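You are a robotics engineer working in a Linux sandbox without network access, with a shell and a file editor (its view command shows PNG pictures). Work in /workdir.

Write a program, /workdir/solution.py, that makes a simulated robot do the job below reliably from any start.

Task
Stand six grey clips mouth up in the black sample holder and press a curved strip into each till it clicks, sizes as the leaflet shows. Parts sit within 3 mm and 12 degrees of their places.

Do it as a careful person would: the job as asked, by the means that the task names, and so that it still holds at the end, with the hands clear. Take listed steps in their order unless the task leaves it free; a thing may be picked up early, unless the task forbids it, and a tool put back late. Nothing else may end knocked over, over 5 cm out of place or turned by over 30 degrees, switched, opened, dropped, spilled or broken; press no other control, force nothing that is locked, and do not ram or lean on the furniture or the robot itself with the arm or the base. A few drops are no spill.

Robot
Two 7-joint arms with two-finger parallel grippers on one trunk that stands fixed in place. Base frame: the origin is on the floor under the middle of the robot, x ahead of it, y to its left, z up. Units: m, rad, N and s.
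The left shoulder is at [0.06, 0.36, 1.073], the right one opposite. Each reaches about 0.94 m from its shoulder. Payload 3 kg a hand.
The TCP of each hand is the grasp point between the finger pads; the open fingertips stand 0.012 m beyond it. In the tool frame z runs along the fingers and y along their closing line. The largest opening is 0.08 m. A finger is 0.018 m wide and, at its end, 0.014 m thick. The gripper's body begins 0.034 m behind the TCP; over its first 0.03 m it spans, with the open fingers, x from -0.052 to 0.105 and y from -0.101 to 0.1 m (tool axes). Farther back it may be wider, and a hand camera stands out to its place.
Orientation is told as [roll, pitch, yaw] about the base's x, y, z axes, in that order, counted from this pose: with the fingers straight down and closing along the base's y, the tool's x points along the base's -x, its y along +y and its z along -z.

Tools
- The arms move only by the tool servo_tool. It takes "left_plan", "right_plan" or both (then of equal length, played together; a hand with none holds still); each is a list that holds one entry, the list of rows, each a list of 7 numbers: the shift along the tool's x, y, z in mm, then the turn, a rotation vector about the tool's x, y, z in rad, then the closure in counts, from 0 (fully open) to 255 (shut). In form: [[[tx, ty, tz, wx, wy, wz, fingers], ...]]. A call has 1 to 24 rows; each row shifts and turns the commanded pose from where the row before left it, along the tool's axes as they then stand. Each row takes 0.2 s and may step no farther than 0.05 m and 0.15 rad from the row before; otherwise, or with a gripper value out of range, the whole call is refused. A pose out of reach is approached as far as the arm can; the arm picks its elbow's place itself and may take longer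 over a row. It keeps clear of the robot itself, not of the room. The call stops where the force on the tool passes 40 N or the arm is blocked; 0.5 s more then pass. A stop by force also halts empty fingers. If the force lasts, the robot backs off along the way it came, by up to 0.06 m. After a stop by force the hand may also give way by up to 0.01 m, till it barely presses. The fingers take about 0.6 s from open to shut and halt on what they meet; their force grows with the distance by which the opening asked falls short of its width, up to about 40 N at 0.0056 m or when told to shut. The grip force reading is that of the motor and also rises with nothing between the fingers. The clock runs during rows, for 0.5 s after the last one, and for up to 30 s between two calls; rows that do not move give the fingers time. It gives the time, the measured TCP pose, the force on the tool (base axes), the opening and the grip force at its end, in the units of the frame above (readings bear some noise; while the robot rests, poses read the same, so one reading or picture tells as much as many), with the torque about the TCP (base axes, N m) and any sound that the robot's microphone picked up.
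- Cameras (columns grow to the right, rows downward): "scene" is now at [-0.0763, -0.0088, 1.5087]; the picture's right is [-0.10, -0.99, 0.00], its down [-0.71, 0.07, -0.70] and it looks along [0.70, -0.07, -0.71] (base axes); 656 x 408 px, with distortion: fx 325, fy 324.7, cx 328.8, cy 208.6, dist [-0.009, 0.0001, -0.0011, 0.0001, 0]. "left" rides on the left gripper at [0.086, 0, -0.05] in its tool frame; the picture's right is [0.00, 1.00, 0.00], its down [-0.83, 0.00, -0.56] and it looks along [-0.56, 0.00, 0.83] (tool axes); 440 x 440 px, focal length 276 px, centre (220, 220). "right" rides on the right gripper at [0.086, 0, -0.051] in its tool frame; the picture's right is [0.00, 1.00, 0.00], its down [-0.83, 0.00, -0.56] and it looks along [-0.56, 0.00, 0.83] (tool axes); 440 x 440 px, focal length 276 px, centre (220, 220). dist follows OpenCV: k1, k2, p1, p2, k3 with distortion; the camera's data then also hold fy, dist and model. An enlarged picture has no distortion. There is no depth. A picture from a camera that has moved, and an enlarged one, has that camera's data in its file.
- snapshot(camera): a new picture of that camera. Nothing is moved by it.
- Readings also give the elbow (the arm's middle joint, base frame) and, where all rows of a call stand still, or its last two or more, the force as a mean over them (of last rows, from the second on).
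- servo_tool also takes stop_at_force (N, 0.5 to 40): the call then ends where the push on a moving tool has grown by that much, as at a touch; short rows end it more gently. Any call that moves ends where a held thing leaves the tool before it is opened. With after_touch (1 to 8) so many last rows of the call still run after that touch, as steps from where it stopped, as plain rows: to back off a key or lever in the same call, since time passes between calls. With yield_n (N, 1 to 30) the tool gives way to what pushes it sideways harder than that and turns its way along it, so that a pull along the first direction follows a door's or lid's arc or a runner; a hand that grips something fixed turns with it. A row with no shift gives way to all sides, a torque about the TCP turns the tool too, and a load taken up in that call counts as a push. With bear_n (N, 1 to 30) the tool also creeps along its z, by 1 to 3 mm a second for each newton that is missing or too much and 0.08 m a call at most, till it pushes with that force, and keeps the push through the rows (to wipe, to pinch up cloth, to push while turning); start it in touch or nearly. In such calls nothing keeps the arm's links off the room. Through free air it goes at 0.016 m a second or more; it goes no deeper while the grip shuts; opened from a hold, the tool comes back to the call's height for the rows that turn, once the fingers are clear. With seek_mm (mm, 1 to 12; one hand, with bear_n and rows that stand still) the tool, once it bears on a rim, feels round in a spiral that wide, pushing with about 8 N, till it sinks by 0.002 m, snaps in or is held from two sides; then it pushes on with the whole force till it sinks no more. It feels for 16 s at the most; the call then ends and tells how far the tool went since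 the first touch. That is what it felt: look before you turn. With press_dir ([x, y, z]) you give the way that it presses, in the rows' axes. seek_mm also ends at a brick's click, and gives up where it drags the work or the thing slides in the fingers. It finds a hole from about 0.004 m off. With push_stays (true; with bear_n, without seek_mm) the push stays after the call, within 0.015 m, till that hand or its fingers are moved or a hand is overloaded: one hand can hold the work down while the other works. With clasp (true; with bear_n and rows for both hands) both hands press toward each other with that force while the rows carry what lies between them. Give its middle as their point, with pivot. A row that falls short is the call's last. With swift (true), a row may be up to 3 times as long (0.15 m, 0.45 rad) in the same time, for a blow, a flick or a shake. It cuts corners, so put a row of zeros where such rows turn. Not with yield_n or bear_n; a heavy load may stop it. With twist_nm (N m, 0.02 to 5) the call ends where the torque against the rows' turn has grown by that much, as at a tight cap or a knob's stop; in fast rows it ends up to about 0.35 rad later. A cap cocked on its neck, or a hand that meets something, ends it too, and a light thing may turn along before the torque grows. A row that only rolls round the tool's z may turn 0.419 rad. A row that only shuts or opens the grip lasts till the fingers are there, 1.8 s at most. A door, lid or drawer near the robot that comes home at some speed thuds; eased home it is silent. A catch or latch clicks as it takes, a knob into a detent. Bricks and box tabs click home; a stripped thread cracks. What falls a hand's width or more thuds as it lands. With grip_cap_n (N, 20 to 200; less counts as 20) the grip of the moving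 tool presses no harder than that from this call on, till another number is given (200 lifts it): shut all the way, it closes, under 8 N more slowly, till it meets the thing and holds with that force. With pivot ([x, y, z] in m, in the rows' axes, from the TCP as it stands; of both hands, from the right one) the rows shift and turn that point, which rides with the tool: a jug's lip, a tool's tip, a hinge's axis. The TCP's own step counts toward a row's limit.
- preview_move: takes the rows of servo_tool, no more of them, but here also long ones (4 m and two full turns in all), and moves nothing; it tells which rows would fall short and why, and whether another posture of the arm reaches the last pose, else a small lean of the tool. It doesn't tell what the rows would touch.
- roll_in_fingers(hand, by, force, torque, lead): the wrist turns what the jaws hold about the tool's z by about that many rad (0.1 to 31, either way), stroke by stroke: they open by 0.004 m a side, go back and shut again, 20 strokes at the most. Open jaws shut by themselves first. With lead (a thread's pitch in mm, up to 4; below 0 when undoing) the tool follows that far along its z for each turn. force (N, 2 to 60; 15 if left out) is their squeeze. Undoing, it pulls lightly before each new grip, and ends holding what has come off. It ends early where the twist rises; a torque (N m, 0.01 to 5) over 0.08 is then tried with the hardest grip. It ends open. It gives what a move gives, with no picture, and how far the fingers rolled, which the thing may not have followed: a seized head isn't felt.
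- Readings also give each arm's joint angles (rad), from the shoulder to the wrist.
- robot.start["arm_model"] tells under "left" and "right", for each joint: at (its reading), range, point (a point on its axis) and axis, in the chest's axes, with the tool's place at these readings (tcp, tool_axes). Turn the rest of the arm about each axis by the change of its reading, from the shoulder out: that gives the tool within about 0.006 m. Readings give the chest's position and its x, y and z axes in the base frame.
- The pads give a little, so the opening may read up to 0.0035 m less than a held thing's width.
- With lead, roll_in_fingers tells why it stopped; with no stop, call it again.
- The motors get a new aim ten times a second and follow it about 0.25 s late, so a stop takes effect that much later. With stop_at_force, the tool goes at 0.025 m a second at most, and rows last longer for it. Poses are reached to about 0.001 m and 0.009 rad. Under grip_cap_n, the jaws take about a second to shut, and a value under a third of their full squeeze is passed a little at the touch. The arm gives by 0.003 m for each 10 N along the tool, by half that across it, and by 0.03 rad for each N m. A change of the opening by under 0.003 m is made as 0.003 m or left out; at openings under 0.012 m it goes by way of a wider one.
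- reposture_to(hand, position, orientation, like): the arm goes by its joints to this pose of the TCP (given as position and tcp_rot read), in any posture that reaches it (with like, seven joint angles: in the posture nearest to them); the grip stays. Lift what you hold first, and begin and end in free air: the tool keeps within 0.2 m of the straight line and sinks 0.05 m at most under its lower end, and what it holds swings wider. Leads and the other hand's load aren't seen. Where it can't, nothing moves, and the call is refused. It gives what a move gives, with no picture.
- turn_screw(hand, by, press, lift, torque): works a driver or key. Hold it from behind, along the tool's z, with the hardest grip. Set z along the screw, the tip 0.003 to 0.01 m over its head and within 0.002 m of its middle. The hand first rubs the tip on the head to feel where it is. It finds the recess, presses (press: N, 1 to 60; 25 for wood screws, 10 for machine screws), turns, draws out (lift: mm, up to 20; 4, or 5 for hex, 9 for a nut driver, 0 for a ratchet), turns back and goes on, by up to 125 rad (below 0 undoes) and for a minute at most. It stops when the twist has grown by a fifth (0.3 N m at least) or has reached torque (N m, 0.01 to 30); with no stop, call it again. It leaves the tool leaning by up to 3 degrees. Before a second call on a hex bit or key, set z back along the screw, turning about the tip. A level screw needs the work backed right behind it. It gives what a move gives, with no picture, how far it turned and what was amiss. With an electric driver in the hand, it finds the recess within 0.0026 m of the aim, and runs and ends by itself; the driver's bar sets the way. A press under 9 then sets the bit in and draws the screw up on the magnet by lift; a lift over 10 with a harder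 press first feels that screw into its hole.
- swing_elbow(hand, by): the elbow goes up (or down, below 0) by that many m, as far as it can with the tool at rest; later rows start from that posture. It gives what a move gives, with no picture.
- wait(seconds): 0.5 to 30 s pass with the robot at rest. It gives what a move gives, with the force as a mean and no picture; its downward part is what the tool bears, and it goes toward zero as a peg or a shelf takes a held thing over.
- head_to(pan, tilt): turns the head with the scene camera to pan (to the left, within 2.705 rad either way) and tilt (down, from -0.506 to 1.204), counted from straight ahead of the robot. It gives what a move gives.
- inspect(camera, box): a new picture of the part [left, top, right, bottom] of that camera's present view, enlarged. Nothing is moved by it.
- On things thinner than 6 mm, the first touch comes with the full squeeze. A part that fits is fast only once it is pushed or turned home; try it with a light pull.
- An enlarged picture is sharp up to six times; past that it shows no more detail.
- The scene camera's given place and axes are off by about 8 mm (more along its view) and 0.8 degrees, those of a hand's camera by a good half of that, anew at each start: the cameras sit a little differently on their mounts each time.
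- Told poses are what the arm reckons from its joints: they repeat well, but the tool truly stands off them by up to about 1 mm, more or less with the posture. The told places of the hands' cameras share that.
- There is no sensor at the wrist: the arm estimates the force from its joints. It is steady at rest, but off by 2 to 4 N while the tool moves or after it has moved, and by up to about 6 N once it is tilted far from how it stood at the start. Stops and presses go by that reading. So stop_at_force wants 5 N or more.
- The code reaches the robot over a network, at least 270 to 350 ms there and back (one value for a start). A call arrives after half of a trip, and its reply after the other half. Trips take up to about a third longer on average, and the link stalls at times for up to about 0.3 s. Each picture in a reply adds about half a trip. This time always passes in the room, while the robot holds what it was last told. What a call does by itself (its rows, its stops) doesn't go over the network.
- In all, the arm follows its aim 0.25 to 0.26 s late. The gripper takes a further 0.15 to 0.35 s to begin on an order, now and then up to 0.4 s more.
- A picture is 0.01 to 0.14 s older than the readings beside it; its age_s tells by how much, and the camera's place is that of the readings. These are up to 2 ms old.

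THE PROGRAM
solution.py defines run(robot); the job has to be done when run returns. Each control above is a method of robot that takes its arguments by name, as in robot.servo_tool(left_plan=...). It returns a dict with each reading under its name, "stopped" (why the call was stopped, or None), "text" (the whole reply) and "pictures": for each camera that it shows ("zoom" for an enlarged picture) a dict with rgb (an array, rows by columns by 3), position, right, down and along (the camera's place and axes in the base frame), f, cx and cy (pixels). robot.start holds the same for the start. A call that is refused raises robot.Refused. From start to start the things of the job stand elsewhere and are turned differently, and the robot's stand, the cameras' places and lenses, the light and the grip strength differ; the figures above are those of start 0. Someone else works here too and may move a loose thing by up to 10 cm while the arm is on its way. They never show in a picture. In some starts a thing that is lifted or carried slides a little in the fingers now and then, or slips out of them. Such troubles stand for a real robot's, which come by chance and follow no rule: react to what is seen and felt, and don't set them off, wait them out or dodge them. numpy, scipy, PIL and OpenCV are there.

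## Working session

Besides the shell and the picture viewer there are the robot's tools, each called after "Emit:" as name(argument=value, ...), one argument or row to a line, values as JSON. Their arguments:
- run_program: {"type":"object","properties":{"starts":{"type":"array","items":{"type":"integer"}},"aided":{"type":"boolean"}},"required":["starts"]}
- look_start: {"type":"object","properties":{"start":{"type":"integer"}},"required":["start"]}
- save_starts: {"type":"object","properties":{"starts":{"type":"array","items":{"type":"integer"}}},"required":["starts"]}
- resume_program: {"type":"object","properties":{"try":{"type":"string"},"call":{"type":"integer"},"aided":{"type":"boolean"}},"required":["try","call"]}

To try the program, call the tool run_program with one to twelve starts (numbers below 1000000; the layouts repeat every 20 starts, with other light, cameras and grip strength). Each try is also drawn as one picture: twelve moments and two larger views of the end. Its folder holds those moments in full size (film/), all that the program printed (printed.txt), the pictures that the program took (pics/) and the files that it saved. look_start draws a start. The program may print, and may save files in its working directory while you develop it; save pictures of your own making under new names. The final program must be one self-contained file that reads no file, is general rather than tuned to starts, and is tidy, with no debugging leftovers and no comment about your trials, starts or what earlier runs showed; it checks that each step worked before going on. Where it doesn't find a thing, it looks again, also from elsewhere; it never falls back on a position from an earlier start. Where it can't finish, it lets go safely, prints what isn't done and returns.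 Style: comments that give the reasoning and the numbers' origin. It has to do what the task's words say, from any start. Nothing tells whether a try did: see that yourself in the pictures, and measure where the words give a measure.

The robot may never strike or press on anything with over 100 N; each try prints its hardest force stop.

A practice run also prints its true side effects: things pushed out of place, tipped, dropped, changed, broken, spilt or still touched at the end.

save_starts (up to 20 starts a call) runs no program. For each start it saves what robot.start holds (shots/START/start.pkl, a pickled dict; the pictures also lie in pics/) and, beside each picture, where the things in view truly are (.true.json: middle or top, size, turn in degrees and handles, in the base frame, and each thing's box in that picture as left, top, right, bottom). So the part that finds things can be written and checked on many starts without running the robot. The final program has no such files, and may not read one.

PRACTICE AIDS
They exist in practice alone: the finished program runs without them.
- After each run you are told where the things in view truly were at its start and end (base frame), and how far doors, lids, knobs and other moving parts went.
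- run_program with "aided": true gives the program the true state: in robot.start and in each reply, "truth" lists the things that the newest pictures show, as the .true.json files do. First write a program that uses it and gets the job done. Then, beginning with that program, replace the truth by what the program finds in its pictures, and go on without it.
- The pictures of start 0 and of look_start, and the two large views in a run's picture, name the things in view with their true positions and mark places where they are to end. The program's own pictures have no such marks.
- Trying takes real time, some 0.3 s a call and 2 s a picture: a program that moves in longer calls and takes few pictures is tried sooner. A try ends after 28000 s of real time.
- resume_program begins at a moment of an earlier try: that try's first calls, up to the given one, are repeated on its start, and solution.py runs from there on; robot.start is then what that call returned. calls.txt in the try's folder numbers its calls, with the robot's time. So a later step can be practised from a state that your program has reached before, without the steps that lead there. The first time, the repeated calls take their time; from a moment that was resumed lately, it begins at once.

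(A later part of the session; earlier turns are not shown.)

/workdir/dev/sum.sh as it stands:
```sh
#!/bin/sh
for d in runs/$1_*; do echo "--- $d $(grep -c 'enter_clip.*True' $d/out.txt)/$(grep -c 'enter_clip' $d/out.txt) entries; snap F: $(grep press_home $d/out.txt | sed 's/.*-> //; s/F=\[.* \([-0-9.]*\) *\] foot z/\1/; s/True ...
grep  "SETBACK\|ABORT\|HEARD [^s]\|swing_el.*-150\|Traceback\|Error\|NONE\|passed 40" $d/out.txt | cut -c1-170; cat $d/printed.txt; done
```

Emit:
run_program(
  starts=[60,62,63,64,72,79],
)

```text
start 60: the program ran to its end; ended at 781 s after 564 calls; force stops 0; side effects: none; picture: runs/042_start60/film.png
truly, at the start (base frame, m): upright grey clip middle [0.615, -0.061, 0.747], turned -35.0 degrees; upright grey clip middle [0.779, -0.183, 0.747], turned 175.0 degrees; upright grey clip middle [0.77, -0.329, 0.747], turned 154.0 degrees; upright grey clip middle [0.723, -0.235, 0.755], turned 146.0 degrees; upright grey clip middle [0.599, -0.03, 0.747], turned -23.0 degrees; upright grey clip middle [0.577, -0.065, 0.747], turned 138.0 degrees; short sample strip middle [0.812, -0.254, 0.762], turned -90.0 degrees; short sample strip middle [0.812, -0.146, 0.762], turned -90.0 degrees; medium sample strip middle [0.817, -0.29, 0.765], turned -90.0 degrees; medium sample strip middle [0.817, -0.182, 0.765], turned -90.0 degrees; long sample strip middle [0.825, -0.11, 0.768], turned -90.0 degrees; long sample strip middle [0.825, -0.218, 0.768], turned -90.0 degrees; white sample box right lid wing middle [0.479, 0.153, 0.741], turned to 0.0 degrees (shut 90.0, open 0.0); ink pad middle [0.51, -0.698, 0.828], turned -180.0 degrees; white sample box lid flap middle [0.595, 0.06, 0.741], turned to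 0.0 degrees (shut 90.0, open 0.0); white sample box right back ear middle [0.469, 0.257, 0.741], turned to 0.0 degrees (shut 90.0, open 0.0)
truly, at the end (base frame, m): upright grey clip middle [0.711, -0.181, 0.755], turned -90.0 degrees; upright grey clip middle [0.71, -0.146, 0.755], turned -89.0 degrees; upright grey clip middle [0.711, -0.218, 0.755], turned -90.0 degrees; upright grey clip middle [0.71, -0.11, 0.755], turned -90.0 degrees; upright grey clip middle [0.711, -0.289, 0.755], turned -90.0 degrees; upright grey clip middle [0.711, -0.254, 0.755], turned -90.0 degrees; short sample strip middle [0.716, -0.146, 0.766], turned -89.0 degrees; short sample strip middle [0.716, -0.11, 0.766], turned -90.0 degrees; medium sample strip middle [0.725, -0.218, 0.768], turned -89.0 degrees; medium sample strip middle [0.725, -0.181, 0.768], turned -90.0 degrees; long sample strip middle [0.733, -0.289, 0.77], turned -90.0 degrees; long sample strip middle [0.733, -0.254, 0.77], turned -90.0 degrees; leaflet middle [0.944, -0.23, 0.873], turned -90.0 degrees; white sample box right front ear middle [0.469, 0.469, 0.741], turned to -0.0 degrees (shut 90.0, open 0.0); white sample box right side middle [0.469, 0.362, 0.741], turned to 0.0 degrees (shut 90.0, open 0.0); white sample box lid flap middle [0.595, 0.06, 0.741], turned to 0.0 degrees (shut 90.0, open 0.0)
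truly, parts that move: white sample box right lid wing turns from 90 (shut) to 0 (open) degrees: 0 at the start, 0 to 0 on the way, 0 at the end; white sample box lid flap turns from 90 (shut) to 0 (open) degrees: 0 at the start, 0 to 0 on the way, 0 at the end; white sample box right back ear turns from 90 (shut) to 0 (open) degrees: 0 at the start, 0 to 0 on the way, 0 at the end; white sample box right front ear turns from 90 (shut) to 0 (open) degrees: -0 at the start, -0 to -0 on the way, -0 at the end; white sample box right side turns from 90 (shut) to 0 (open) degrees: 0 at the start, 0 to 0 on the way, 0 at the end; white sample box front wall turns from 90 (shut) to 0 (open) degrees: -0 at the start, -0 to -0 on the way, -0 at the end; white sample box left lid wing turns from 90 (shut) to 0 (open) degrees: 0 at the start, 0 to 0 on the way, 0 at the end; white sample box lid turns from 90 (shut) to 0 (open) degrees: 0 at the start, 0 to 0 on the way, 0 at the end

start 62: the program ran to its end; ended at 923 s after 640 calls; force stops 1, the hardest at 40 N; side effects: none; picture: runs/042_start62/film.png
truly, at the start (base frame, m): upright grey clip middle [0.579, 0.019, 0.747], turned 179.0 degrees; upright grey clip middle [0.575, -0.317, 0.747], turned -142.0 degrees; upright grey clip middle [0.711, -0.372, 0.747], turned 24.0 degrees; upright grey clip middle [0.691, -0.057, 0.742], turned -90.0 degrees; upright grey clip middle [0.691, -0.139, 0.742], turned 74.0 degrees; upright grey clip middle [0.714, -0.16, 0.747], turned 38.0 degrees; short sample strip middle [0.762, -0.204, 0.762], turned -90.0 degrees; short sample strip middle [0.762, -0.096, 0.762], turned -90.0 degrees; medium sample strip middle [0.767, -0.24, 0.765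], turned -90.0 degrees; medium sample strip middle [0.767, -0.132, 0.765], turned -90.0 degrees; long sample strip middle [0.775, -0.06, 0.768], turned -90.0 degrees; long sample strip middle [0.775, -0.168, 0.768], turned -90.0 degrees; white sample box lid flap middle [0.545, 0.109, 0.741], turned to 0.0 degrees (shut 90.0, open 0.0); white sample box lid middle [0.545, 0.205, 0.741], turned to 0.0 degrees (shut 90.0, open 0.0); white sample box right lid wing middle [0.43, 0.202, 0.741], turned to 0.0 degrees (shut 90.0, open 0.0); white sample box left lid wing middle [0.66, 0.202, 0.741], turned to 0.0 degrees (shut 90.0, open 0.0)
truly, at the end (base frame, m): upright grey clip middle [0.66, -0.06, 0.755], turned -90.0 degrees; upright grey clip middle [0.66, -0.132, 0.755], turned -90.0 degrees; upright grey clip middle [0.661, -0.168, 0.755], turned -90.0 degrees; upright grey clip middle [0.661, -0.24, 0.755], turned -90.0 degrees; upright grey clip middle [0.661, -0.204, 0.755], turned -90.0 degrees; upright grey clip middle [0.66, -0.096, 0.755], turned -90.0 degrees; short sample strip middle [0.666, -0.096, 0.766], turned -90.0 degrees; short sample strip middle [0.666, -0.06, 0.766], turned -90.0 degrees; medium sample strip middle [0.675, -0.168, 0.768], turned -90.0 degrees; medium sample strip middle [0.672, -0.132, 0.77], turned -90.0 degrees; long sample strip middle [0.683, -0.239, 0.77], turned -90.0 degrees; long sample strip middle [0.683, -0.204, 0.77], turned -90.0 degrees; leaflet middle [0.899, -0.183, 0.873], turned -90.0 degrees; white sample box lid flap middle [0.545, 0.109, 0.741], turned to 0.0 degrees (shut 90.0, open 0.0); white sample box right side middle [0.419, 0.412, 0.741], turned to 0.0 degrees (shut 90.0, open 0.0); white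 sample box right front ear middle [0.419, 0.519, 0.741], turned to -0.0 degrees (shut 90.0, open 0.0)
truly, parts that move: white sample box lid flap turns from 90 (shut) to 0 (open) degrees: 0 at the start, 0 to 0 on the way, 0 at the end; white sample box lid turns from 90 (shut) to 0 (open) degrees: 0 at the start, 0 to 0 on the way, 0 at the end; white sample box right lid wing turns from 90 (shut) to 0 (open) degrees: 0 at the start, 0 to 0 on the way, 0 at the end; white sample box left lid wing turns from 90 (shut) to 0 (open) degrees: 0 at the start, 0 to 0 on the way, 0 at the end; white sample box right side turns from 90 (shut) to 0 (open) degrees: 0 at the start, 0 to 0 on the way, 0 at the end; white sample box right front ear turns from 90 (shut) to 0 (open) degrees: -0 at the start, -0 to -0 on the way, -0 at the end; white sample box right back ear turns from 90 (shut) to 0 (open) degrees: 0 at the start, 0 to 0 on the way, 0 at the end

start 63: the program ran to its end; ended at 679 s after 480 calls; force stops 0; side effects: none; picture: runs/042_start63/film.png
truly, at the start (base frame, m): upright grey clip middle [0.76, -0.111, 0.747], turned 128.0 degrees; upright grey clip middle [0.742, 0.03, 0.747], turned 104.0 degrees; upright grey clip middle [0.588, -0.142, 0.747], turned -149.0 degrees; upright grey clip middle [0.637, 0.043, 0.747], turned -107.0 degrees; upright grey clip middle [0.664, -0.252, 0.747], turned -57.0 degrees; upright grey clip middle [0.8, -0.24, 0.747], turned 100.0 degrees; short sample strip middle [0.812, -0.154, 0.762], turned -90.0 degrees; short sample strip middle [0.812, -0.046, 0.762], turned -90.0 degrees; medium sample strip middle [0.817, -0.19, 0.765], turned -90.0 degrees; medium sample strip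 middle [0.817, -0.082, 0.765], turned -90.0 degrees; long sample strip middle [0.825, -0.01, 0.768], turned -90.0 degrees; long sample strip middle [0.825, -0.118, 0.768], turned -90.0 degrees; white sample box right lid wing middle [0.479, 0.253, 0.741], turned to 0.0 degrees (shut 90.0, open 0.0); white sample box lid flap middle [0.595, 0.16, 0.741], turned to 0.0 degrees (shut 90.0, open 0.0); white sample box lid middle [0.595, 0.256, 0.741], turned to 0.0 degrees (shut 90.0, open 0.0); white sample box right back ear middle [0.469, 0.357, 0.741], turned to 0.0 degrees (shut 90.0, open 0.0)
truly, at the end (base frame, m): upright grey clip middle [0.71, -0.046, 0.755], turned -90.0 degrees; upright grey clip middle [0.71, -0.01, 0.755], turned -90.0 degrees; upright grey clip middle [0.711, -0.082, 0.755], turned -90.0 degrees; upright grey clip middle [0.711, -0.19, 0.755], turned -90.0 degrees; upright grey clip middle [0.711, -0.117, 0.755], turned -90.0 degrees; upright grey clip middle [0.711, -0.153, 0.755], turned -90.0 degrees; short sample strip middle [0.716, -0.046, 0.766], turned -90.0 degrees; short sample strip middle [0.717, -0.01, 0.766], turned -90.0 degrees; medium sample strip middle [0.725, -0.117, 0.768], turned -90.0 degrees; medium sample strip middle [0.725, -0.082, 0.768], turned -90.0 degrees; long sample strip middle [0.733, -0.19, 0.77], turned -90.0 degrees; long sample strip middle [0.733, -0.153, 0.77], turned -90.0 degrees; leaflet middle [0.944, -0.13, 0.873], turned -90.0 degrees; white sample box right side middle [0.469, 0.462, 0.741], turned to 0.0 degrees (shut 90.0, open 0.0); white sample box right back ear middle [0.469, 0.357, 0.741], turned to 0.0 degrees (shut 90.0, open 0.0); white sample box lid flap middle [0.595, 0.16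, 0.741], turned to 0.0 degrees (shut 90.0, open 0.0)
truly, parts that move: white sample box right lid wing turns from 90 (shut) to 0 (open) degrees: 0 at the start, 0 to 0 on the way, 0 at the end; white sample box lid flap turns from 90 (shut) to 0 (open) degrees: 0 at the start, 0 to 0 on the way, 0 at the end; white sample box lid turns from 90 (shut) to 0 (open) degrees: 0 at the start, 0 to 0 on the way, 0 at the end; white sample box right back ear turns from 90 (shut) to 0 (open) degrees: 0 at the start, 0 to 0 on the way, 0 at the end; white sample box right side turns from 90 (shut) to 0 (open) degrees: 0 at the start, 0 to 0 on the way, 0 at the end; white sample box right front ear turns from 90 (shut) to 0 (open) degrees: -0 at the start, -0 to -0 on the way, -0 at the end; white sample box left lid wing turns from 90 (shut) to 0 (open) degrees: 0 at the start, 0 to 0 on the way, 0 at the end

start 64: the program ran to its end; ended at 678 s after 504 calls; force stops 0; side effects: none; picture: runs/042_start64/film.png
truly, at the start (base frame, m): upright grey clip middle [0.469, 0.055, 0.747], turned 71.0 degrees; upright grey clip middle [0.657, 0.008, 0.747], turned 92.0 degrees; upright grey clip middle [0.468, -0.144, 0.747], turned -61.0 degrees; upright grey clip middle [0.594, -0.322, 0.747], turned -75.0 degrees; upright grey clip middle [0.655, -0.259, 0.747], turned -169.0 degrees; upright grey clip middle [0.623, 0.022, 0.748], turned 27.0 degrees; short sample strip middle [0.712, -0.154, 0.762], turned -90.0 degrees; short sample strip middle [0.712, -0.046, 0.762], turned -90.0 degrees; medium sample strip middle [0.717, -0.19, 0.765], turned -90.0 degrees; medium sample strip middle [0.717, -0.082, 0.765], turned -90.0 degrees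; long sample strip middle [0.725, -0.01, 0.768], turned -90.0 degrees; long sample strip middle [0.725, -0.118, 0.768], turned -90.0 degrees; white sample box lid flap middle [0.495, 0.16, 0.741], turned to 0.0 degrees (shut 90.0, open 0.0); white sample box lid middle [0.495, 0.256, 0.741], turned to 0.0 degrees (shut 90.0, open 0.0); ink pad middle [0.41, -0.598, 0.828], turned -180.0 degrees; white sample box left lid wing middle [0.61, 0.253, 0.741], turned to 0.0 degrees (shut 90.0, open 0.0)
truly, at the end (base frame, m): upright grey clip middle [0.611, -0.154, 0.755], turned -90.0 degrees; upright grey clip middle [0.61, -0.009, 0.755], turned -90.0 degrees; upright grey clip middle [0.61, -0.045, 0.755], turned -90.0 degrees; upright grey clip middle [0.611, -0.118, 0.755], turned -90.0 degrees; upright grey clip middle [0.61, -0.081, 0.755], turned -90.0 degrees; upright grey clip middle [0.611, -0.189, 0.755], turned -90.0 degrees; short sample strip middle [0.616, -0.045, 0.766], turned -90.0 degrees; short sample strip middle [0.616, -0.009, 0.766], turned -91.0 degrees; medium sample strip middle [0.625, -0.118, 0.768], turned -90.0 degrees; medium sample strip middle [0.622, -0.081, 0.769], turned -89.0 degrees; long sample strip middle [0.633, -0.189, 0.77], turned -89.0 degrees; long sample strip middle [0.633, -0.154, 0.77], turned -90.0 degrees; leaflet middle [0.844, -0.13, 0.873], turned -90.0 degrees; white sample box right side middle [0.369, 0.462, 0.741], turned to 0.0 degrees (shut 90.0, open 0.0); white sample box right back ear middle [0.369, 0.357, 0.741], turned to 0.0 degrees (shut 90.0, open 0.0); white sample box lid flap middle [0.495, 0.16, 0.741], turned to 0.0 degrees (shut 90.0, open 0.0)
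truly, parts that move: white sample box lid flap turns from 90 (shut) to 0 (open) degrees: 0 at the start, 0 to 0 on the way, 0 at the end; white sample box lid turns from 90 (shut) to 0 (open) degrees: 0 at the start, 0 to 0 on the way, 0 at the end; white sample box left lid wing turns from 90 (shut) to 0 (open) degrees: 0 at the start, 0 to 0 on the way, 0 at the end; white sample box right side turns from 90 (shut) to 0 (open) degrees: 0 at the start, 0 to 0 on the way, 0 at the end; white sample box right back ear turns from 90 (shut) to 0 (open) degrees: 0 at the start, 0 to 0 on the way, 0 at the end; white sample box back wall turns from 90 (shut) to 0 (open) degrees: -0 at the start, -0 to -0 on the way, -0 at the end; white sample box right lid wing turns from 90 (shut) to 0 (open) degrees: 0 at the start, 0 to 0 on the way, 0 at the end

start 72: the program ran to its end; ended at 1092 s after 701 calls; force stops 0; side effects: none; picture: runs/042_start72/film.png
truly, at the start (base frame, m): upright grey clip middle [0.526, 0.047, 0.747], turned 32.0 degrees; upright grey clip middle [0.616, -0.036, 0.747], turned -66.0 degrees; upright grey clip middle [0.616, -0.144, 0.747], turned -55.0 degrees; upright grey clip middle [0.547, -0.114, 0.755], turned -102.0 degrees; upright grey clip middle [0.602, -0.27, 0.747], turned 31.0 degrees; short sample strip middle [0.662, -0.154, 0.762], turned -90.0 degrees; short sample strip middle [0.662, -0.046, 0.762], turned -90.0 degrees; medium sample strip middle [0.667, -0.19, 0.765], turned -90.0 degrees; medium sample strip middle [0.667, -0.082, 0.765], turned -90.0 degrees; long sample strip middle [0.675, -0.01, 0.768], turned -90.0 degrees; long sample strip middle [0.675, -0.118, 0.768], turned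 -90.0 degrees; white sample box left lid wing middle [0.56, 0.252, 0.741], turned to 0.0 degrees (shut 90.0, open 0.0); yellow packet middle [0.65, 0.252, 0.75], turned -85.0 degrees; orange packet middle [0.65, 0.34, 0.75], turned -94.0 degrees; white sample box lid middle [0.445, 0.255, 0.741], turned to 0.0 degrees (shut 90.0, open 0.0); white sample box lid flap middle [0.445, 0.159, 0.741], turned to 0.0 degrees (shut 90.0, open 0.0)
truly, at the end (base frame, m): upright grey clip middle [0.561, -0.154, 0.755], turned -90.0 degrees; upright grey clip middle [0.561, -0.082, 0.755], turned -90.0 degrees; upright grey clip middle [0.56, -0.01, 0.755], turned -90.0 degrees; upright grey clip middle [0.56, -0.046, 0.755], turned -90.0 degrees; upright grey clip middle [0.561, -0.19, 0.755], turned -90.0 degrees; upright grey clip middle [0.56, -0.118, 0.755], turned -90.0 degrees; short sample strip middle [0.567, -0.046, 0.766], turned -88.0 degrees; short sample strip middle [0.566, -0.01, 0.766], turned -91.0 degrees; medium sample strip middle [0.572, -0.117, 0.77], turned -89.0 degrees; medium sample strip middle [0.575, -0.082, 0.768], turned -90.0 degrees; long sample strip middle [0.583, -0.19, 0.77], turned -90.0 degrees; long sample strip middle [0.583, -0.154, 0.77], turned -90.0 degrees; leaflet middle [0.794, -0.13, 0.873], turned -90.0 degrees; white sample box middle [0.445, 0.462, 0.741], turned -180.0 degrees; white sample box back wall middle [0.445, 0.356, 0.741], turned to -0.0 degrees (shut 90.0, open 0.0); white sample box right side middle [0.319, 0.462, 0.741], turned to 0.0 degrees (shut 90.0, open 0.0)
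truly, parts that move: white sample box left lid wing turns from 90 (shut) to 0 (open) degrees: 0 at the start, 0 to 0 on the way, 0 at the end; white sample box lid turns from 90 (shut) to 0 (open) degrees: 0 at the start, 0 to 0 on the way, 0 at the end; white sample box lid flap turns from 90 (shut) to 0 (open) degrees: 0 at the start, 0 to 0 on the way, 0 at the end; white sample box back wall turns from 90 (shut) to 0 (open) degrees: -0 at the start, -0 to -0 on the way, -0 at the end; white sample box right side turns from 90 (shut) to 0 (open) degrees: 0 at the start, 0 to 0 on the way, 0 at the end; white sample box right back ear turns from 90 (shut) to 0 (open) degrees: 0 at the start, 0 to 0 on the way, 0 at the end; white sample box front wall turns from 90 (shut) to 0 (open) degrees: -0 at the start, -0 to -0 on the way, -0 at the end; white sample box right lid wing turns from 90 (shut) to 0 (open) degrees: 0 at the start, 0 to 0 on the way, 0 at the end

start 79: the program ran to its end; ended at 1709 s after 899 calls; force stops 0; side effects: none; picture: runs/042_start79/film.png
truly, at the start (base frame, m): upright grey clip middle [0.612, -0.225, 0.75], turned -42.0 degrees; upright grey clip middle [0.622, -0.323, 0.747], turned -67.0 degrees; upright grey clip middle [0.651, -0.011, 0.747], turned -139.0 degrees; upright grey clip middle [0.577, 0.068, 0.747], turned 28.0 degrees; upright grey clip middle [0.57, -0.21, 0.742], turned 94.0 degrees; upright grey clip middle [0.525, -0.251, 0.747], turned -60.0 degrees; short sample strip middle [0.712, -0.154, 0.762], turned -90.0 degrees; short sample strip middle [0.712, -0.046, 0.762], turned -90.0 degrees; medium sample strip middle [0.717, -0.19, 0.765], turned -90.0 degrees; medium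 sample strip middle [0.717, -0.082, 0.765], turned -90.0 degrees; long sample strip middle [0.725, -0.01, 0.768], turned -90.0 degrees; long sample strip middle [0.725, -0.118, 0.768], turned -90.0 degrees; yellow packet middle [0.7, 0.252, 0.75], turned -85.0 degrees; white sample box left lid wing middle [0.61, 0.252, 0.741], turned to 0.0 degrees (shut 90.0, open 0.0); orange packet middle [0.7, 0.34, 0.75], turned -94.0 degrees; white sample box left back ear middle [0.62, 0.356, 0.741], turned to 0.0 degrees (shut 90.0, open 0.0)
truly, at the end (base frame, m): upright grey clip middle [0.61, -0.01, 0.755], turned -90.0 degrees; upright grey clip middle [0.61, -0.046, 0.755], turned -90.0 degrees; upright grey clip middle [0.538, -0.254, 0.742], turned -90.0 degrees; upright grey clip middle [0.547, -0.188, 0.742], turned -61.0 degrees; short sample strip middle [0.712, -0.046, 0.762], turned -90.0 degrees; medium sample strip middle [0.717, -0.082, 0.765], turned -90.0 degrees; long sample strip middle [0.725, -0.01, 0.768], turned -90.0 degrees; long sample strip middle [0.725, -0.118, 0.768], turned -90.0 degrees; white sample box right side middle [0.369, 0.462, 0.741], turned to 0.0 degrees (shut 90.0, open 0.0); white sample box right back ear middle [0.37, 0.356, 0.741], turned to 0.0 degrees (shut 90.0, open 0.0); leaflet middle [0.844, -0.13, 0.873], turned -90.0 degrees; white sample box middle [0.495, 0.462, 0.741], turned -180.0 degrees; white sample box back wall middle [0.495, 0.356, 0.741], turned to -0.0 degrees (shut 90.0, open 0.0); white sample box right front ear middle [0.369, 0.569, 0.741], turned to -0.0 degrees (shut 90.0, open 0.0); white sample box right lid wing middle [0.38, 0.252, 0.741], turned to 0.0 degrees (shut 90.0, open 0.0);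 white sample box front wall middle [0.495, 0.567, 0.741], turned to -0.0 degrees (shut 90.0, open 0.0)
truly, parts that move: white sample box left lid wing turns from 90 (shut) to 0 (open) degrees: 0 at the start, 0 to 0 on the way, 0 at the end; white sample box left back ear turns from 90 (shut) to 0 (open) degrees: 0 at the start, 0 to 0 on the way, 0 at the end; white sample box right side turns from 90 (shut) to 0 (open) degrees: 0 at the start, 0 to 0 on the way, 0 at the end; white sample box right back ear turns from 90 (shut) to 0 (open) degrees: 0 at the start, 0 to 0 on the way, 0 at the end; white sample box back wall turns from 90 (shut) to 0 (open) degrees: -0 at the start, -0 to -0 on the way, -0 at the end; white sample box lid flap turns from 90 (shut) to 0 (open) degrees: 0 at the start, 0 to 0 on the way, 0 at the end; white sample box lid turns from 90 (shut) to 0 (open) degrees: 0 at the start, 0 to 0 on the way, 0 at the end; white sample box right front ear turns from 90 (shut) to 0 (open) degrees: -0 at the start, -0 to -0 on the way, -0 at the end
```

```bash
cd /workdir; dev/sum.sh 042; cat dev/o.sh; dev/o.sh 042_start79 230 | head -300
```

```text
--- runs/042_start60 6/6 entries; snap F: 26.6 0.5 |24.6 0.6 |2.1 1.6 |15.2 1.4 |1.3 1.8 |14.3 1.2 |
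 349.3 SETBACK the right arm was stopped: stopped in row 3 (right hand): the held thing left the tool; the commanded pose is now the measured one q 0.92
--- runs/042_start62 6/6 entries; snap F: 26.3 0.4 |14.5 1.3 |15.9 1.4 |14.9 1.4 |0.1 2.4 |11.7 1.4 |
 378.9 SETBACK the clip has slipped q 0.53
 430.7 SETBACK the fingers have met something beside the clip q 0.96
 499.9 swing_elbow -> (-150, [-1.204, 1.093, 1.346, 2.213, -1.288, 1.122, 0.536]) (0.0s)
--- runs/042_start63 6/6 entries; snap F: 15.9 1.5 |21.6 0.8 |0.8 2.0 |14.2 1.6 |1.6 1.9 |14.5 1.9 |
--- runs/042_start64 6/6 entries; snap F: 16.4 1.2 |26.8 0.7 |0.3 2.0 |10.3 1.6 | 2.5 |11.7 1.4 |
--- runs/042_start72 6/7 entries; snap F: 25.3 0.9 |20.7 1.4 |12.5 1.6 |12.5 1.4 |1.3 1.7 |12.3 1.6 |
 123.9 SETBACK the right arm was stopped: stopped in row 5 (right hand): the held thing left the tool; the commanded pose is now the measured one q 0.91
 217.1 SETBACK the right arm was stopped: stopped in row 19 (right hand): the held thing left the tool; the commanded pose is now the measured one q 0.9
 541.9 next_move -> clip at [ 563.49 -119.73  744.6 ] up=[-0.39 -0.92 -0.01] yaw=-1 slack 0.0: NONE (0.2s)
 549.6 SETBACK the fingers have met something beside the clip q 0.82
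 565.3 next_move -> clip at [ 563.49 -119.73  744.6 ] up=[-0.39 -0.92 -0.01] yaw=-1 slack 1.5: NONE (0.4s)
 600.8 next_move -> clip at [ 563.49 -119.73  744.6 ] up=[-0.39 -0.92 -0.01] yaw=-1 slack 1.5: NONE (0.4s)
 658.0 next_move -> clip at [ 563.49 -119.73  744.6 ] up=[-0.39 -0.92 -0.01] yaw=-1 slack 0.0: NONE (0.2s)
 658.0 SETBACK no clip is found that the hand can take q 0.91
--- runs/042_start79 0/0 entries; snap F: 
  13.3 SETBACK the holder is not recognised from close by q 0.54
 187.4 SETBACK the right arm was stopped: stopped in row 10 (right hand): the held thing left the tool; the commanded pose is now the measured one q 0.79
 399.5 SETBACK the right arm was stopped: stopped in row 7 (right hand): the held thing left the tool; the commanded pose is now the measured one q 0.85
 570.7 next_move -> clip at [ 546.15 -187.09  741.34] up=[0. 1. 0.] yaw=-61 slack 0.0: NONE (0.2s)
 584.2 SETBACK the fingers have met something beside the clip q 0.91
 763.2 next_move -> clip at [ 546.15 -187.09  741.34] up=[0. 1. 0.] yaw=-61 slack 1.5: NONE (0.3s)
 781.0 SETBACK the fingers have met something beside the clip q 0.9
 934.6 next_move -> clip at [ 546.15 -187.09  741.34] up=[0. 1. 0.] yaw=-61 slack 3.0: NONE (0.2s)
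 951.5 SETBACK the fingers have met something beside the clip q 0.89
1104.3 next_move -> clip at [ 546.15 -187.09  741.34] up=[0. 1. 0.] yaw=-61 slack 4.5: NONE (0.2s)
1118.7 SETBACK the fingers have met something beside the clip q 0.92
1230.2 next_move -> clip at [ 546.15 -187.09  741.34] up=[0. 1. 0.] yaw=-61 slack 4.5: NONE (0.3s)
1244.6 SETBACK the fingers have met something beside the clip q 0.89
1375.4 next_move -> clip at [ 546.15 -187.09  741.34] up=[0. 1. 0.] yaw=-61 slack 4.5: NONE (0.3s)
1389.9 SETBACK the fingers have met something beside the clip q 0.92
1428.7 next_move -> clip at [ 546.15 -187.09  741.34] up=[0. 1. 0.] yaw=-61 slack 4.5: NONE (0.3s)
1428.7 next_move -> clip at [ 568.94 -210.22  741.34] up=[-0. -1.  0.] yaw=94 slack 4.5: NONE (0.3s)
1460.4 SETBACK the right arm was stopped: stopped in row 1 (right hand): the arm was blocked (forearm on something outside); the commanded pose is now the measured one q 
1625.4 SETBACK the fingers have met something beside the clip q 0.88
1699.0 next_move -> clip at [ 546.15 -187.09  741.34] up=[0. 1. 0.] yaw=-61 slack 1.5: NONE (0.3s)
1708.4 SETBACK the fingers have met something beside the clip q 0.9
1708.4 ABORT setbacks
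#!/bin/sh
grep -v "feel\|  press\|align\|seen_fitted\|hover moved\|force on the tool changed\|enter_clip\|HEARD snap\|lower ->\|grey_patches\|read_rack\|swing_elbow" runs/$1/out.txt | sed 's/  */ /g; s/\[ /[/g; s/\(\.[0-9]\)[0-9]*/\1/g; s/ j \[.*//' | cut -c1-${2:-230}
 13.3 SETBACK the holder is not recognised from close by q 0.5
 27.2 find_bench -> [609.8 -98.4 747.1] yaw 0.1 lim [-158.5 -370.6 138.3 190.6] mount [2.8 1.3 7.6 -0.3 0.1 -0.0] (2.0s)
 27.2 == STEP clip 0
 35.8 read_row -> [('l', 0.9), ('s', 0.9), ('m', 0.9), ('l', 0.9), ('s', 0.9), ('m', 0.9)] (4.3s)
 56.1 examine -> [612.4 -223.4 744.1] => clip at [611.3 -223.6 750.0] up=[-0.0 1. -0.0] yaw=-43 q=0.8/348 rival 206 n=2 (4.7s)
 109.5 examine -> [569.0 -208.4 744.1] => clip at [569.0 -209.6 741.3] up=[0. -1. 0.] yaw=94 q=0.9/896 rival 856 n=5 (36.7s)
 128.5 examine -> [577.8 73.6 744.1] => clip at [575.5 69.0 746.0] up=[-0. 0. 1.] yaw=27 q=0.9/358 rival 272 n=2 (5.4s)
 141.7 examine -> [621.4 -322.5 744.1] => clip at [621.1 -322.0 746.0] up=[-0. 0. 1.] yaw=-67 q=0.9/374 rival 336 n=2 (3.8s)
 152.9 examine -> [654.0 -4.7 744.1] => clip at [649.6 -9.5 746.0] up=[-0. -0. 1.] yaw=-139 q=0.9/347 rival 243 n=2 (5.3s)
 165.7 examine -> [524.3 -250.4 744.1] => clip at [524.4 -250.9 746.0] up=[-0. 0. 1.] yaw=-60 q=0.9/375 rival 338 n=2 (4.2s)
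 165.7 next_move -> clip at [611.3 -223.6 750.0] up=[-0.0 1. -0.0] yaw=-43 slack 0.0: w=13.9 pick [611.7 -224.4 761.2 -42.8 4.3 1.3] to [541.5 -279.1 752.5 90.1 -0. -0. ] (0.3s)
 184.3 pick -> q=0.7 [610.3 -224.7 750.0] w=13.3 dev [0.1 0. -0.3 0. -0.0 0. ]
 187.4 STOP right [580.9 -248. 773.5] [0.7 0.2 -0.3] : the held thing left the tool; the commanded pose is now the mea
 187.4 SETBACK the right arm was stopped: stopped in row 10 (right hand): the held thing left the tool; the commanded pose is now the measured one q 0.7
 190.3 == STEP clip 0
 233.0 examine -> [580.0 -227.6 744.1] => clip at [568.8 -209.3 741.3] up=[0. -1. 0.] yaw=94 q=0.8/801 rival 780 n=5 (21.7s)
 288.5 examine -> [578.0 -229.6 744.1] => clip at [569.0 -209.3 741.3] up=[0. -1. 0.] yaw=94 q=0.8/717 rival 701 n=5 (24.7s)
 301.0 next_move -> clip at [649.6 -9.5 746.0] up=[-0. -0. 1.] yaw=-139 slack 1.5: w=14.4 pick [649.6 -9.5 760.1 -49.2 0. 0. ] to GOAL (0.3s)
 320.7 pick -> q=0.8 [649.6 -11.7 746.0] w=13.3 dev [0.2 0. -1.3 0. -0.0 0. ]
 337.5 STOP right [610.4 -10.2 769.3] [0.9 -0.3 0.4] it sank and bears again, or is held from two sides; the commande
 337.5 SEEK foot [-0.3 -0.3 -0.1] F [0.9 -0.3 0.4] stance [-0.5 -0.2 -5.3 -0.2 -0.5 -0.1] | ['stopped', 'text', 'time', 'the right tool went since the first touch', 'chest position', 'chest axes', 'head pan, tilt', 'stopped in row
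 342.3 == STEP clip 1
 342.3 next_move -> clip at [575.5 69.0 746.0] up=[-0. 0. 1.] yaw=27 slack 0.0: w=14.4 pick [575.5 69.0 759.3 117.3 -0. 0. ] to GOAL (0.0s)
 355.3 pick -> q=0.8 [574.0 71.9 746.0] w=13.7 dev [-0.2 0. -0.1 0. -0.1 0. ]
 379.8 STOP right [614. -46. 767.3] [1.8 0.6 0.6] it sank and bears again, or is held from two sides; the commande
 379.8 SEEK foot [-0.6 -0.3 0.3] F [1.8 0.6 0.6] stance [-0.6 -0.3 -4.7 0.1 -0.0 0.2] | ['stopped', 'text', 'time', 'the right tool went since the first touch', 'chest position', 'chest axes', 'head pan, tilt', 'stopped in row 2 (
 384.3 == STEP clip 2
 384.3 next_move -> clip at [524.4 -250.9 746.0] up=[-0. 0. 1.] yaw=-60 slack 0.0: w=14.4 pick [524.4 -250.9 759.3 29.8 -0. 0. ] to GOAL (0.0s)
 396.9 pick -> q=0.8 [526.0 -250.1 746.0] w=13.7 dev [-0.1 0. -1.0 0. 0.0 0. ]
 399.5 STOP right [578.2 -121.6 780.4] [1.2 -0.2 -0.5] the held thing left the tool; the commanded pose is now the meas
 399.5 SETBACK the right arm was stopped: stopped in row 7 (right hand): the held thing left the tool; the commanded pose is now the measured one q 0.8
 402.3 == STEP clip 2
 416.0 examine -> [545.4 -185.7 744.1] => clip at [546.1 -187.0 741.3] up=[0. 1. 0.] yaw=-61 q=0.8/304 rival 0 n=2 (4.3s)
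 461.6 examine -> [580.0 -227.7 744.1] => clip at [568.9 -209.4 741.3] up=[0. -1. 0.] yaw=94 q=0.8/803 rival 778 n=5 (29.0s)
 523.0 examine -> [578.2 -229.3 744.1] => clip at [568.9 -209.4 741.3] up=[0. -1. 0.] yaw=94 q=0.9/797 rival 759 n=5 (28.1s)
 534.4 next_move -> clip at [621.1 -322.0 746.0] up=[-0. 0. 1.] yaw=-67 slack 1.5: w=14.4 pick [621.1 -322.0 759.3 22.6 -0. 0. ] to GOAL (0.0s)
 551.2 pick -> q=0.8 [622.3 -321.8 746.0] w=14.1 dev [-0.3 0. -0.0 0. -0.1 0. ]
 570.7 == STEP clip 3
 570.7 next_move -> clip at [546.1 -187.0 741.3] up=[0. 1. 0.] yaw=-61 slack 0.0: NONE (0.2s)
 570.7 next_move -> clip at [569.0 -209.6 741.3] up=[0. -1. 0.] yaw=94 slack 0.0: w=14.4 pick [561.8 -210.0 753.1 183.6 44. -0. ] to [529.7 -254.2 753.3 0.1 -46. 0. ] (0.1s)
 584.2 SETBACK the fingers have met something beside the clip q 0.9
 587.0 == STEP clip 3
 605.2 examine -> [569. -208.6 744.1] => clip at [569.4 -209.5 741.3] up=[0. -1. 0.] yaw=94 q=0.9/384 rival 337 n=2 (3.5s)
 650.4 examine -> [580.1 -227.7 744.1] => clip at [569.0 -209.4 741.3] up=[0. -1. 0.] yaw=94 q=0.9/821 rival 783 n=5 (26.9s)
 700.5 examine -> [583.1 -147. 744.1] => None q=nothing n=3 (74.9s)
 753.8 examine -> [578.6 -229.4 744.1] => clip at [569.0 -209.7 741.3] up=[0. -1. 0.] yaw=94 q=0.9/475 rival 444 n=3 (9.6s)
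 763.2 next_move -> clip at [546.1 -187.0 741.3] up=[0. 1. 0.] yaw=-61 slack 1.5: NONE (0.3s)
 763.2 next_move -> clip at [569.4 -209.5 741.3] up=[0. -1. 0.] yaw=94 slack 1.5: w=14.4 pick [570.4 -209.5 752.5 183.6 -0. -0. ] to [540.4 -254.1 752.5 0.1 -0. -0. ] (0.1s)
 781.0 SETBACK the fingers have met something beside the clip q 0.9
 784.0 == STEP clip 3
 811.4 examine -> [569.2 -208.4 744.1] => clip at [568.9 -210.1 741.3] up=[-0. -1. 0.] yaw=94 q=0.9/574 rival 531 n=3 (11.6s)
 860.8 examine -> [580.8 -227.4 744.1] => clip at [569.0 -209.3 741.3] up=[0. -1. 0.] yaw=94 q=0.9/776 rival 745 n=5 (29.3s)
 920.7 examine -> [578.9 -229.4 744.1] => clip at [569.0 -209.3 741.3] up=[0. -1. 0.] yaw=94 q=0.9/739 rival 687 n=5 (29.4s)
 934.6 next_move -> clip at [546.1 -187.0 741.3] up=[0. 1. 0.] yaw=-61 slack 3.0: NONE (0.2s)
 934.6 next_move -> clip at [568.9 -210.1 741.3] up=[-0. -1. 0.] yaw=94 slack 3.0: w=14.4 pick [570.9 -210.0 752.5 183.5 -0. 0. ] to [539.4 -254.1 752.5 0.1 -0. -0. ] (0.1s)
 951.5 SETBACK the fingers have met something beside the clip q 0.8
 954.4 == STEP clip 3
 982.6 examine -> [569.2 -208.4 744.1] => clip at [569.0 -210.2 741.3] up=[0. -1. 0.] yaw=94 q=0.9/561 rival 525 n=3 (11.7s)
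1031.5 examine -> [581.2 -227.5 744.1] => clip at [568.9 -209.3 741.3] up=[0. -1. 0.] yaw=94 q=0.9/803 rival 779 n=5 (29.0s)
1090.3 examine -> [579.1 -229.4 744.1] => clip at [568.9 -209.3 741.3] up=[0. -1. 0.] yaw=94 q=0.9/782 rival 754 n=5 (28.5s)
1104.3 next_move -> clip at [546.1 -187.0 741.3] up=[0. 1. 0.] yaw=-61 slack 4.5: NONE (0.2s)
1104.3 next_move -> clip at [569.0 -210.2 741.3] up=[0. -1. 0.] yaw=94 slack 4.5: w=14.4 pick [571.6 -210.1 753.7 3.5 30. 0. ] to [568.6 -227.8 753.7 30.1 30. 0. ] (0.2s)
1118.7 SETBACK the fingers have met something beside the clip q 0.9
1121.5 == STEP clip 3
1135.3 examine -> [569.0 -208.6 744.1] => clip at [569.3 -209.9 741.3] up=[-0. -1. 0.] yaw=94 q=0.9/360 rival 329 n=2 (4.5s)
1157.3 examine -> [583.0 -227.3 744.1] => clip at [568.9 -209.9 741.3] up=[0. -1. 0.] yaw=94 q=0.9/497 rival 463 n=3 (12.8s)
1214.9 examine -> [581.6 -229.1 744.1] => clip at [568.9 -209.4 741.3] up=[0. -1. 0.] yaw=94 q=0.9/764 rival 757 n=5 (30.9s)
1230.2 next_move -> clip at [546.1 -187.0 741.3] up=[0. 1. 0.] yaw=-61 slack 4.5: NONE (0.3s)
1230.2 next_move -> clip at [569.3 -209.9 741.3] up=[-0. -1. 0.] yaw=94 slack 4.5: w=14.4 pick [571.8 -209.8 753.7 3.6 30. -0. ] to [568.6 -227.8 753.7 30.1 30. 0. ] (0.2s)
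1244.6 SETBACK the fingers have met something beside the clip q 0.8
1247.4 == STEP clip 3
1270.6 examine -> [568.6 -208.6 744.1] => clip at [569.0 -210.0 741.3] up=[0. -1. 0.] yaw=94 q=0.9/574 rival 530 n=3 (11.5s)
1304.6 examine -> [583.5 -226.6 744.1] => clip at [568.8 -209.4 741.3] up=[0. -1. 0.] yaw=94 q=0.9/619 rival 575 n=4 (16.2s)
1362.3 examine -> [582.1 -228.7 744.1] => clip at [568.8 -209.4 741.3] up=[0. -1. 0.] yaw=94 q=0.9/769 rival 744 n=5 (27.1s)
1375.4 next_move -> clip at [546.1 -187.0 741.3] up=[0. 1. 0.] yaw=-61 slack 4.5: NONE (0.3s)
1375.4 next_move -> clip at [569.0 -210.0 741.3] up=[0. -1. 0.] yaw=94 slack 4.5: w=14.4 pick [571.5 -209.9 753.7 3.5 30. 0. ] to [568.6 -227.8 753.7 30.1 30. 0. ] (0.2s)
1389.9 SETBACK the fingers have met something beside the clip q 0.9
1392.9 == STEP clip 3
1416.2 examine -> [568.7 -209.1 744.1] => clip at [568.9 -210.2 741.3] up=[-0. -1. 0.] yaw=94 q=0.9/568 rival 537 n=3 (10.5s)
1428.7 examine -> [584.1 -227.1 744.1] => clip at [583.4 -226.6 746.3] up=[1. -0. -0.] yaw=179 q=0.8/255 rival 224 n=2 (4.2s)
1428.7 next_move -> clip at [546.1 -187.0 741.3] up=[0. 1. 0.] yaw=-61 slack 4.5: NONE (0.3s)
1428.7 next_move -> clip at [568.9 -210.2 741.3] up=[-0. -1. 0.] yaw=94 slack 4.5: NONE (0.3s)
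1428.7 unreachable [541. -254. 869. -90. 0. 0.]
1428.7 next_move -> clip at [583.4 -226.6 746.3] up=[1. -0. -0.] yaw=179 slack 4.5: w=4.4 pick [572.0 -227.0 758.2 181.7 44. 0. ] to [506.1 -235.1 757.5 30.1 -46. 0. ] (0.2s)
1450.5 pick -> q=0.8 [581.9 -226.3 746.3] w=3.0 dev [1.1 0. -1.5 0. 0.0 0. ]
1460.4 STOP right [504.4 -234.8 777.7] [-0.7 1. -0.2] the arm was blocked (forearm on something outside); the commande
1460.4 SETBACK the right arm was stopped: stopped in row 1 (right hand): the arm was blocked (forearm on something outside); the commanded pose is now the measured one q 0.8
1477.5 == STEP clip 3
1525.9 examine -> [582.9 -187.3 744.1] => None q=nothing n=3 (73.2s)
1562.7 examine -> [513.7 -227.3 744.1] => clip at [514.2 -227.6 746.0] up=[0. -0. 1.] yaw=180 q=0.8/312 rival 198 n=2 (3.2s)
1562.7 next_move -> clip at [514.2 -227.6 746.0] up=[0. -0. 1.] yaw=180 slack 4.5: w=14.4 pick [514.2 -227.6 759.3 -90.0 0. -0. ] to GOAL (0.0s)
1582.5 pick -> q=0.8 [512.5 -229.2 746.0] w=13.7 dev [0.1 0. -0.3 0. -0.5 0. ]
1605.0 STOP right [610.5 -118.1 767.9] [0.6 1.4 1.2] it sank and bears again, or is held from two sides; the commande
1605.0 SEEK foot [-0.8 -0.2 0.0] F [0.6 1.4 1.2] stance [-1.0 -0.3 -4.8 -0.1 -0.6 0.2] | ['stopped', 'text', 'time', 'the right tool went since the first touch', 'chest position', 'chest axes', 'head pan, tilt', 'stops so far', 's
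1609.7 == STEP clip 4
1609.7 next_move -> clip at [568.9 -210.2 741.3] up=[-0. -1. 0.] yaw=94 slack 0.0: w=14.4 pick [561.7 -210.6 753.1 183.6 44. 0. ] to [529.7 -254.2 753.3 0.1 -46. 0. ] (0.1s)
1625.4 SETBACK the fingers have met something beside the clip q 0.8
1628.1 == STEP clip 4
1656.5 examine -> [569.1 -208.4 744.1] => clip at [568.9 -209.6 741.3] up=[0. -1. 0.] yaw=94 q=0.9/571 rival 539 n=3 (10.6s)
1656.5 next_move -> clip at [568.9 -209.6 741.3] up=[0. -1. 0.] yaw=94 slack 1.5: w=14.4 pick [569.9 -209.6 752.5 183.5 -0. -0. ] to [540.4 -254.1 752.5 0.1 -0. -0. ] (0.1s)
1680.3 pick -> q=0.8 [565.8 -208.7 741.3] w=13.3 dev [0.3 0. -0.7 0. -0.2 0. ]
1699.0 == STEP clip 4
1699.0 next_move -> clip at [546.1 -187.0 741.3] up=[0. 1. 0.] yaw=-61 slack 1.5: NONE (0.3s)
1699.0 next_move -> clip at [541.4 -254.1 741.3] up=[0. -1. 0.] yaw=-90 slack 1.5: w=14.4 pick [548.7 -254.1 753.1 0.1 44. 0. ] to [529.7 -254.2 753.3 0.1 -46. 0. ] (0.1s)
1708.4 SETBACK the fingers have met something beside the clip q 0.9
1708.4 ABORT setbacks
1708.4 END
```

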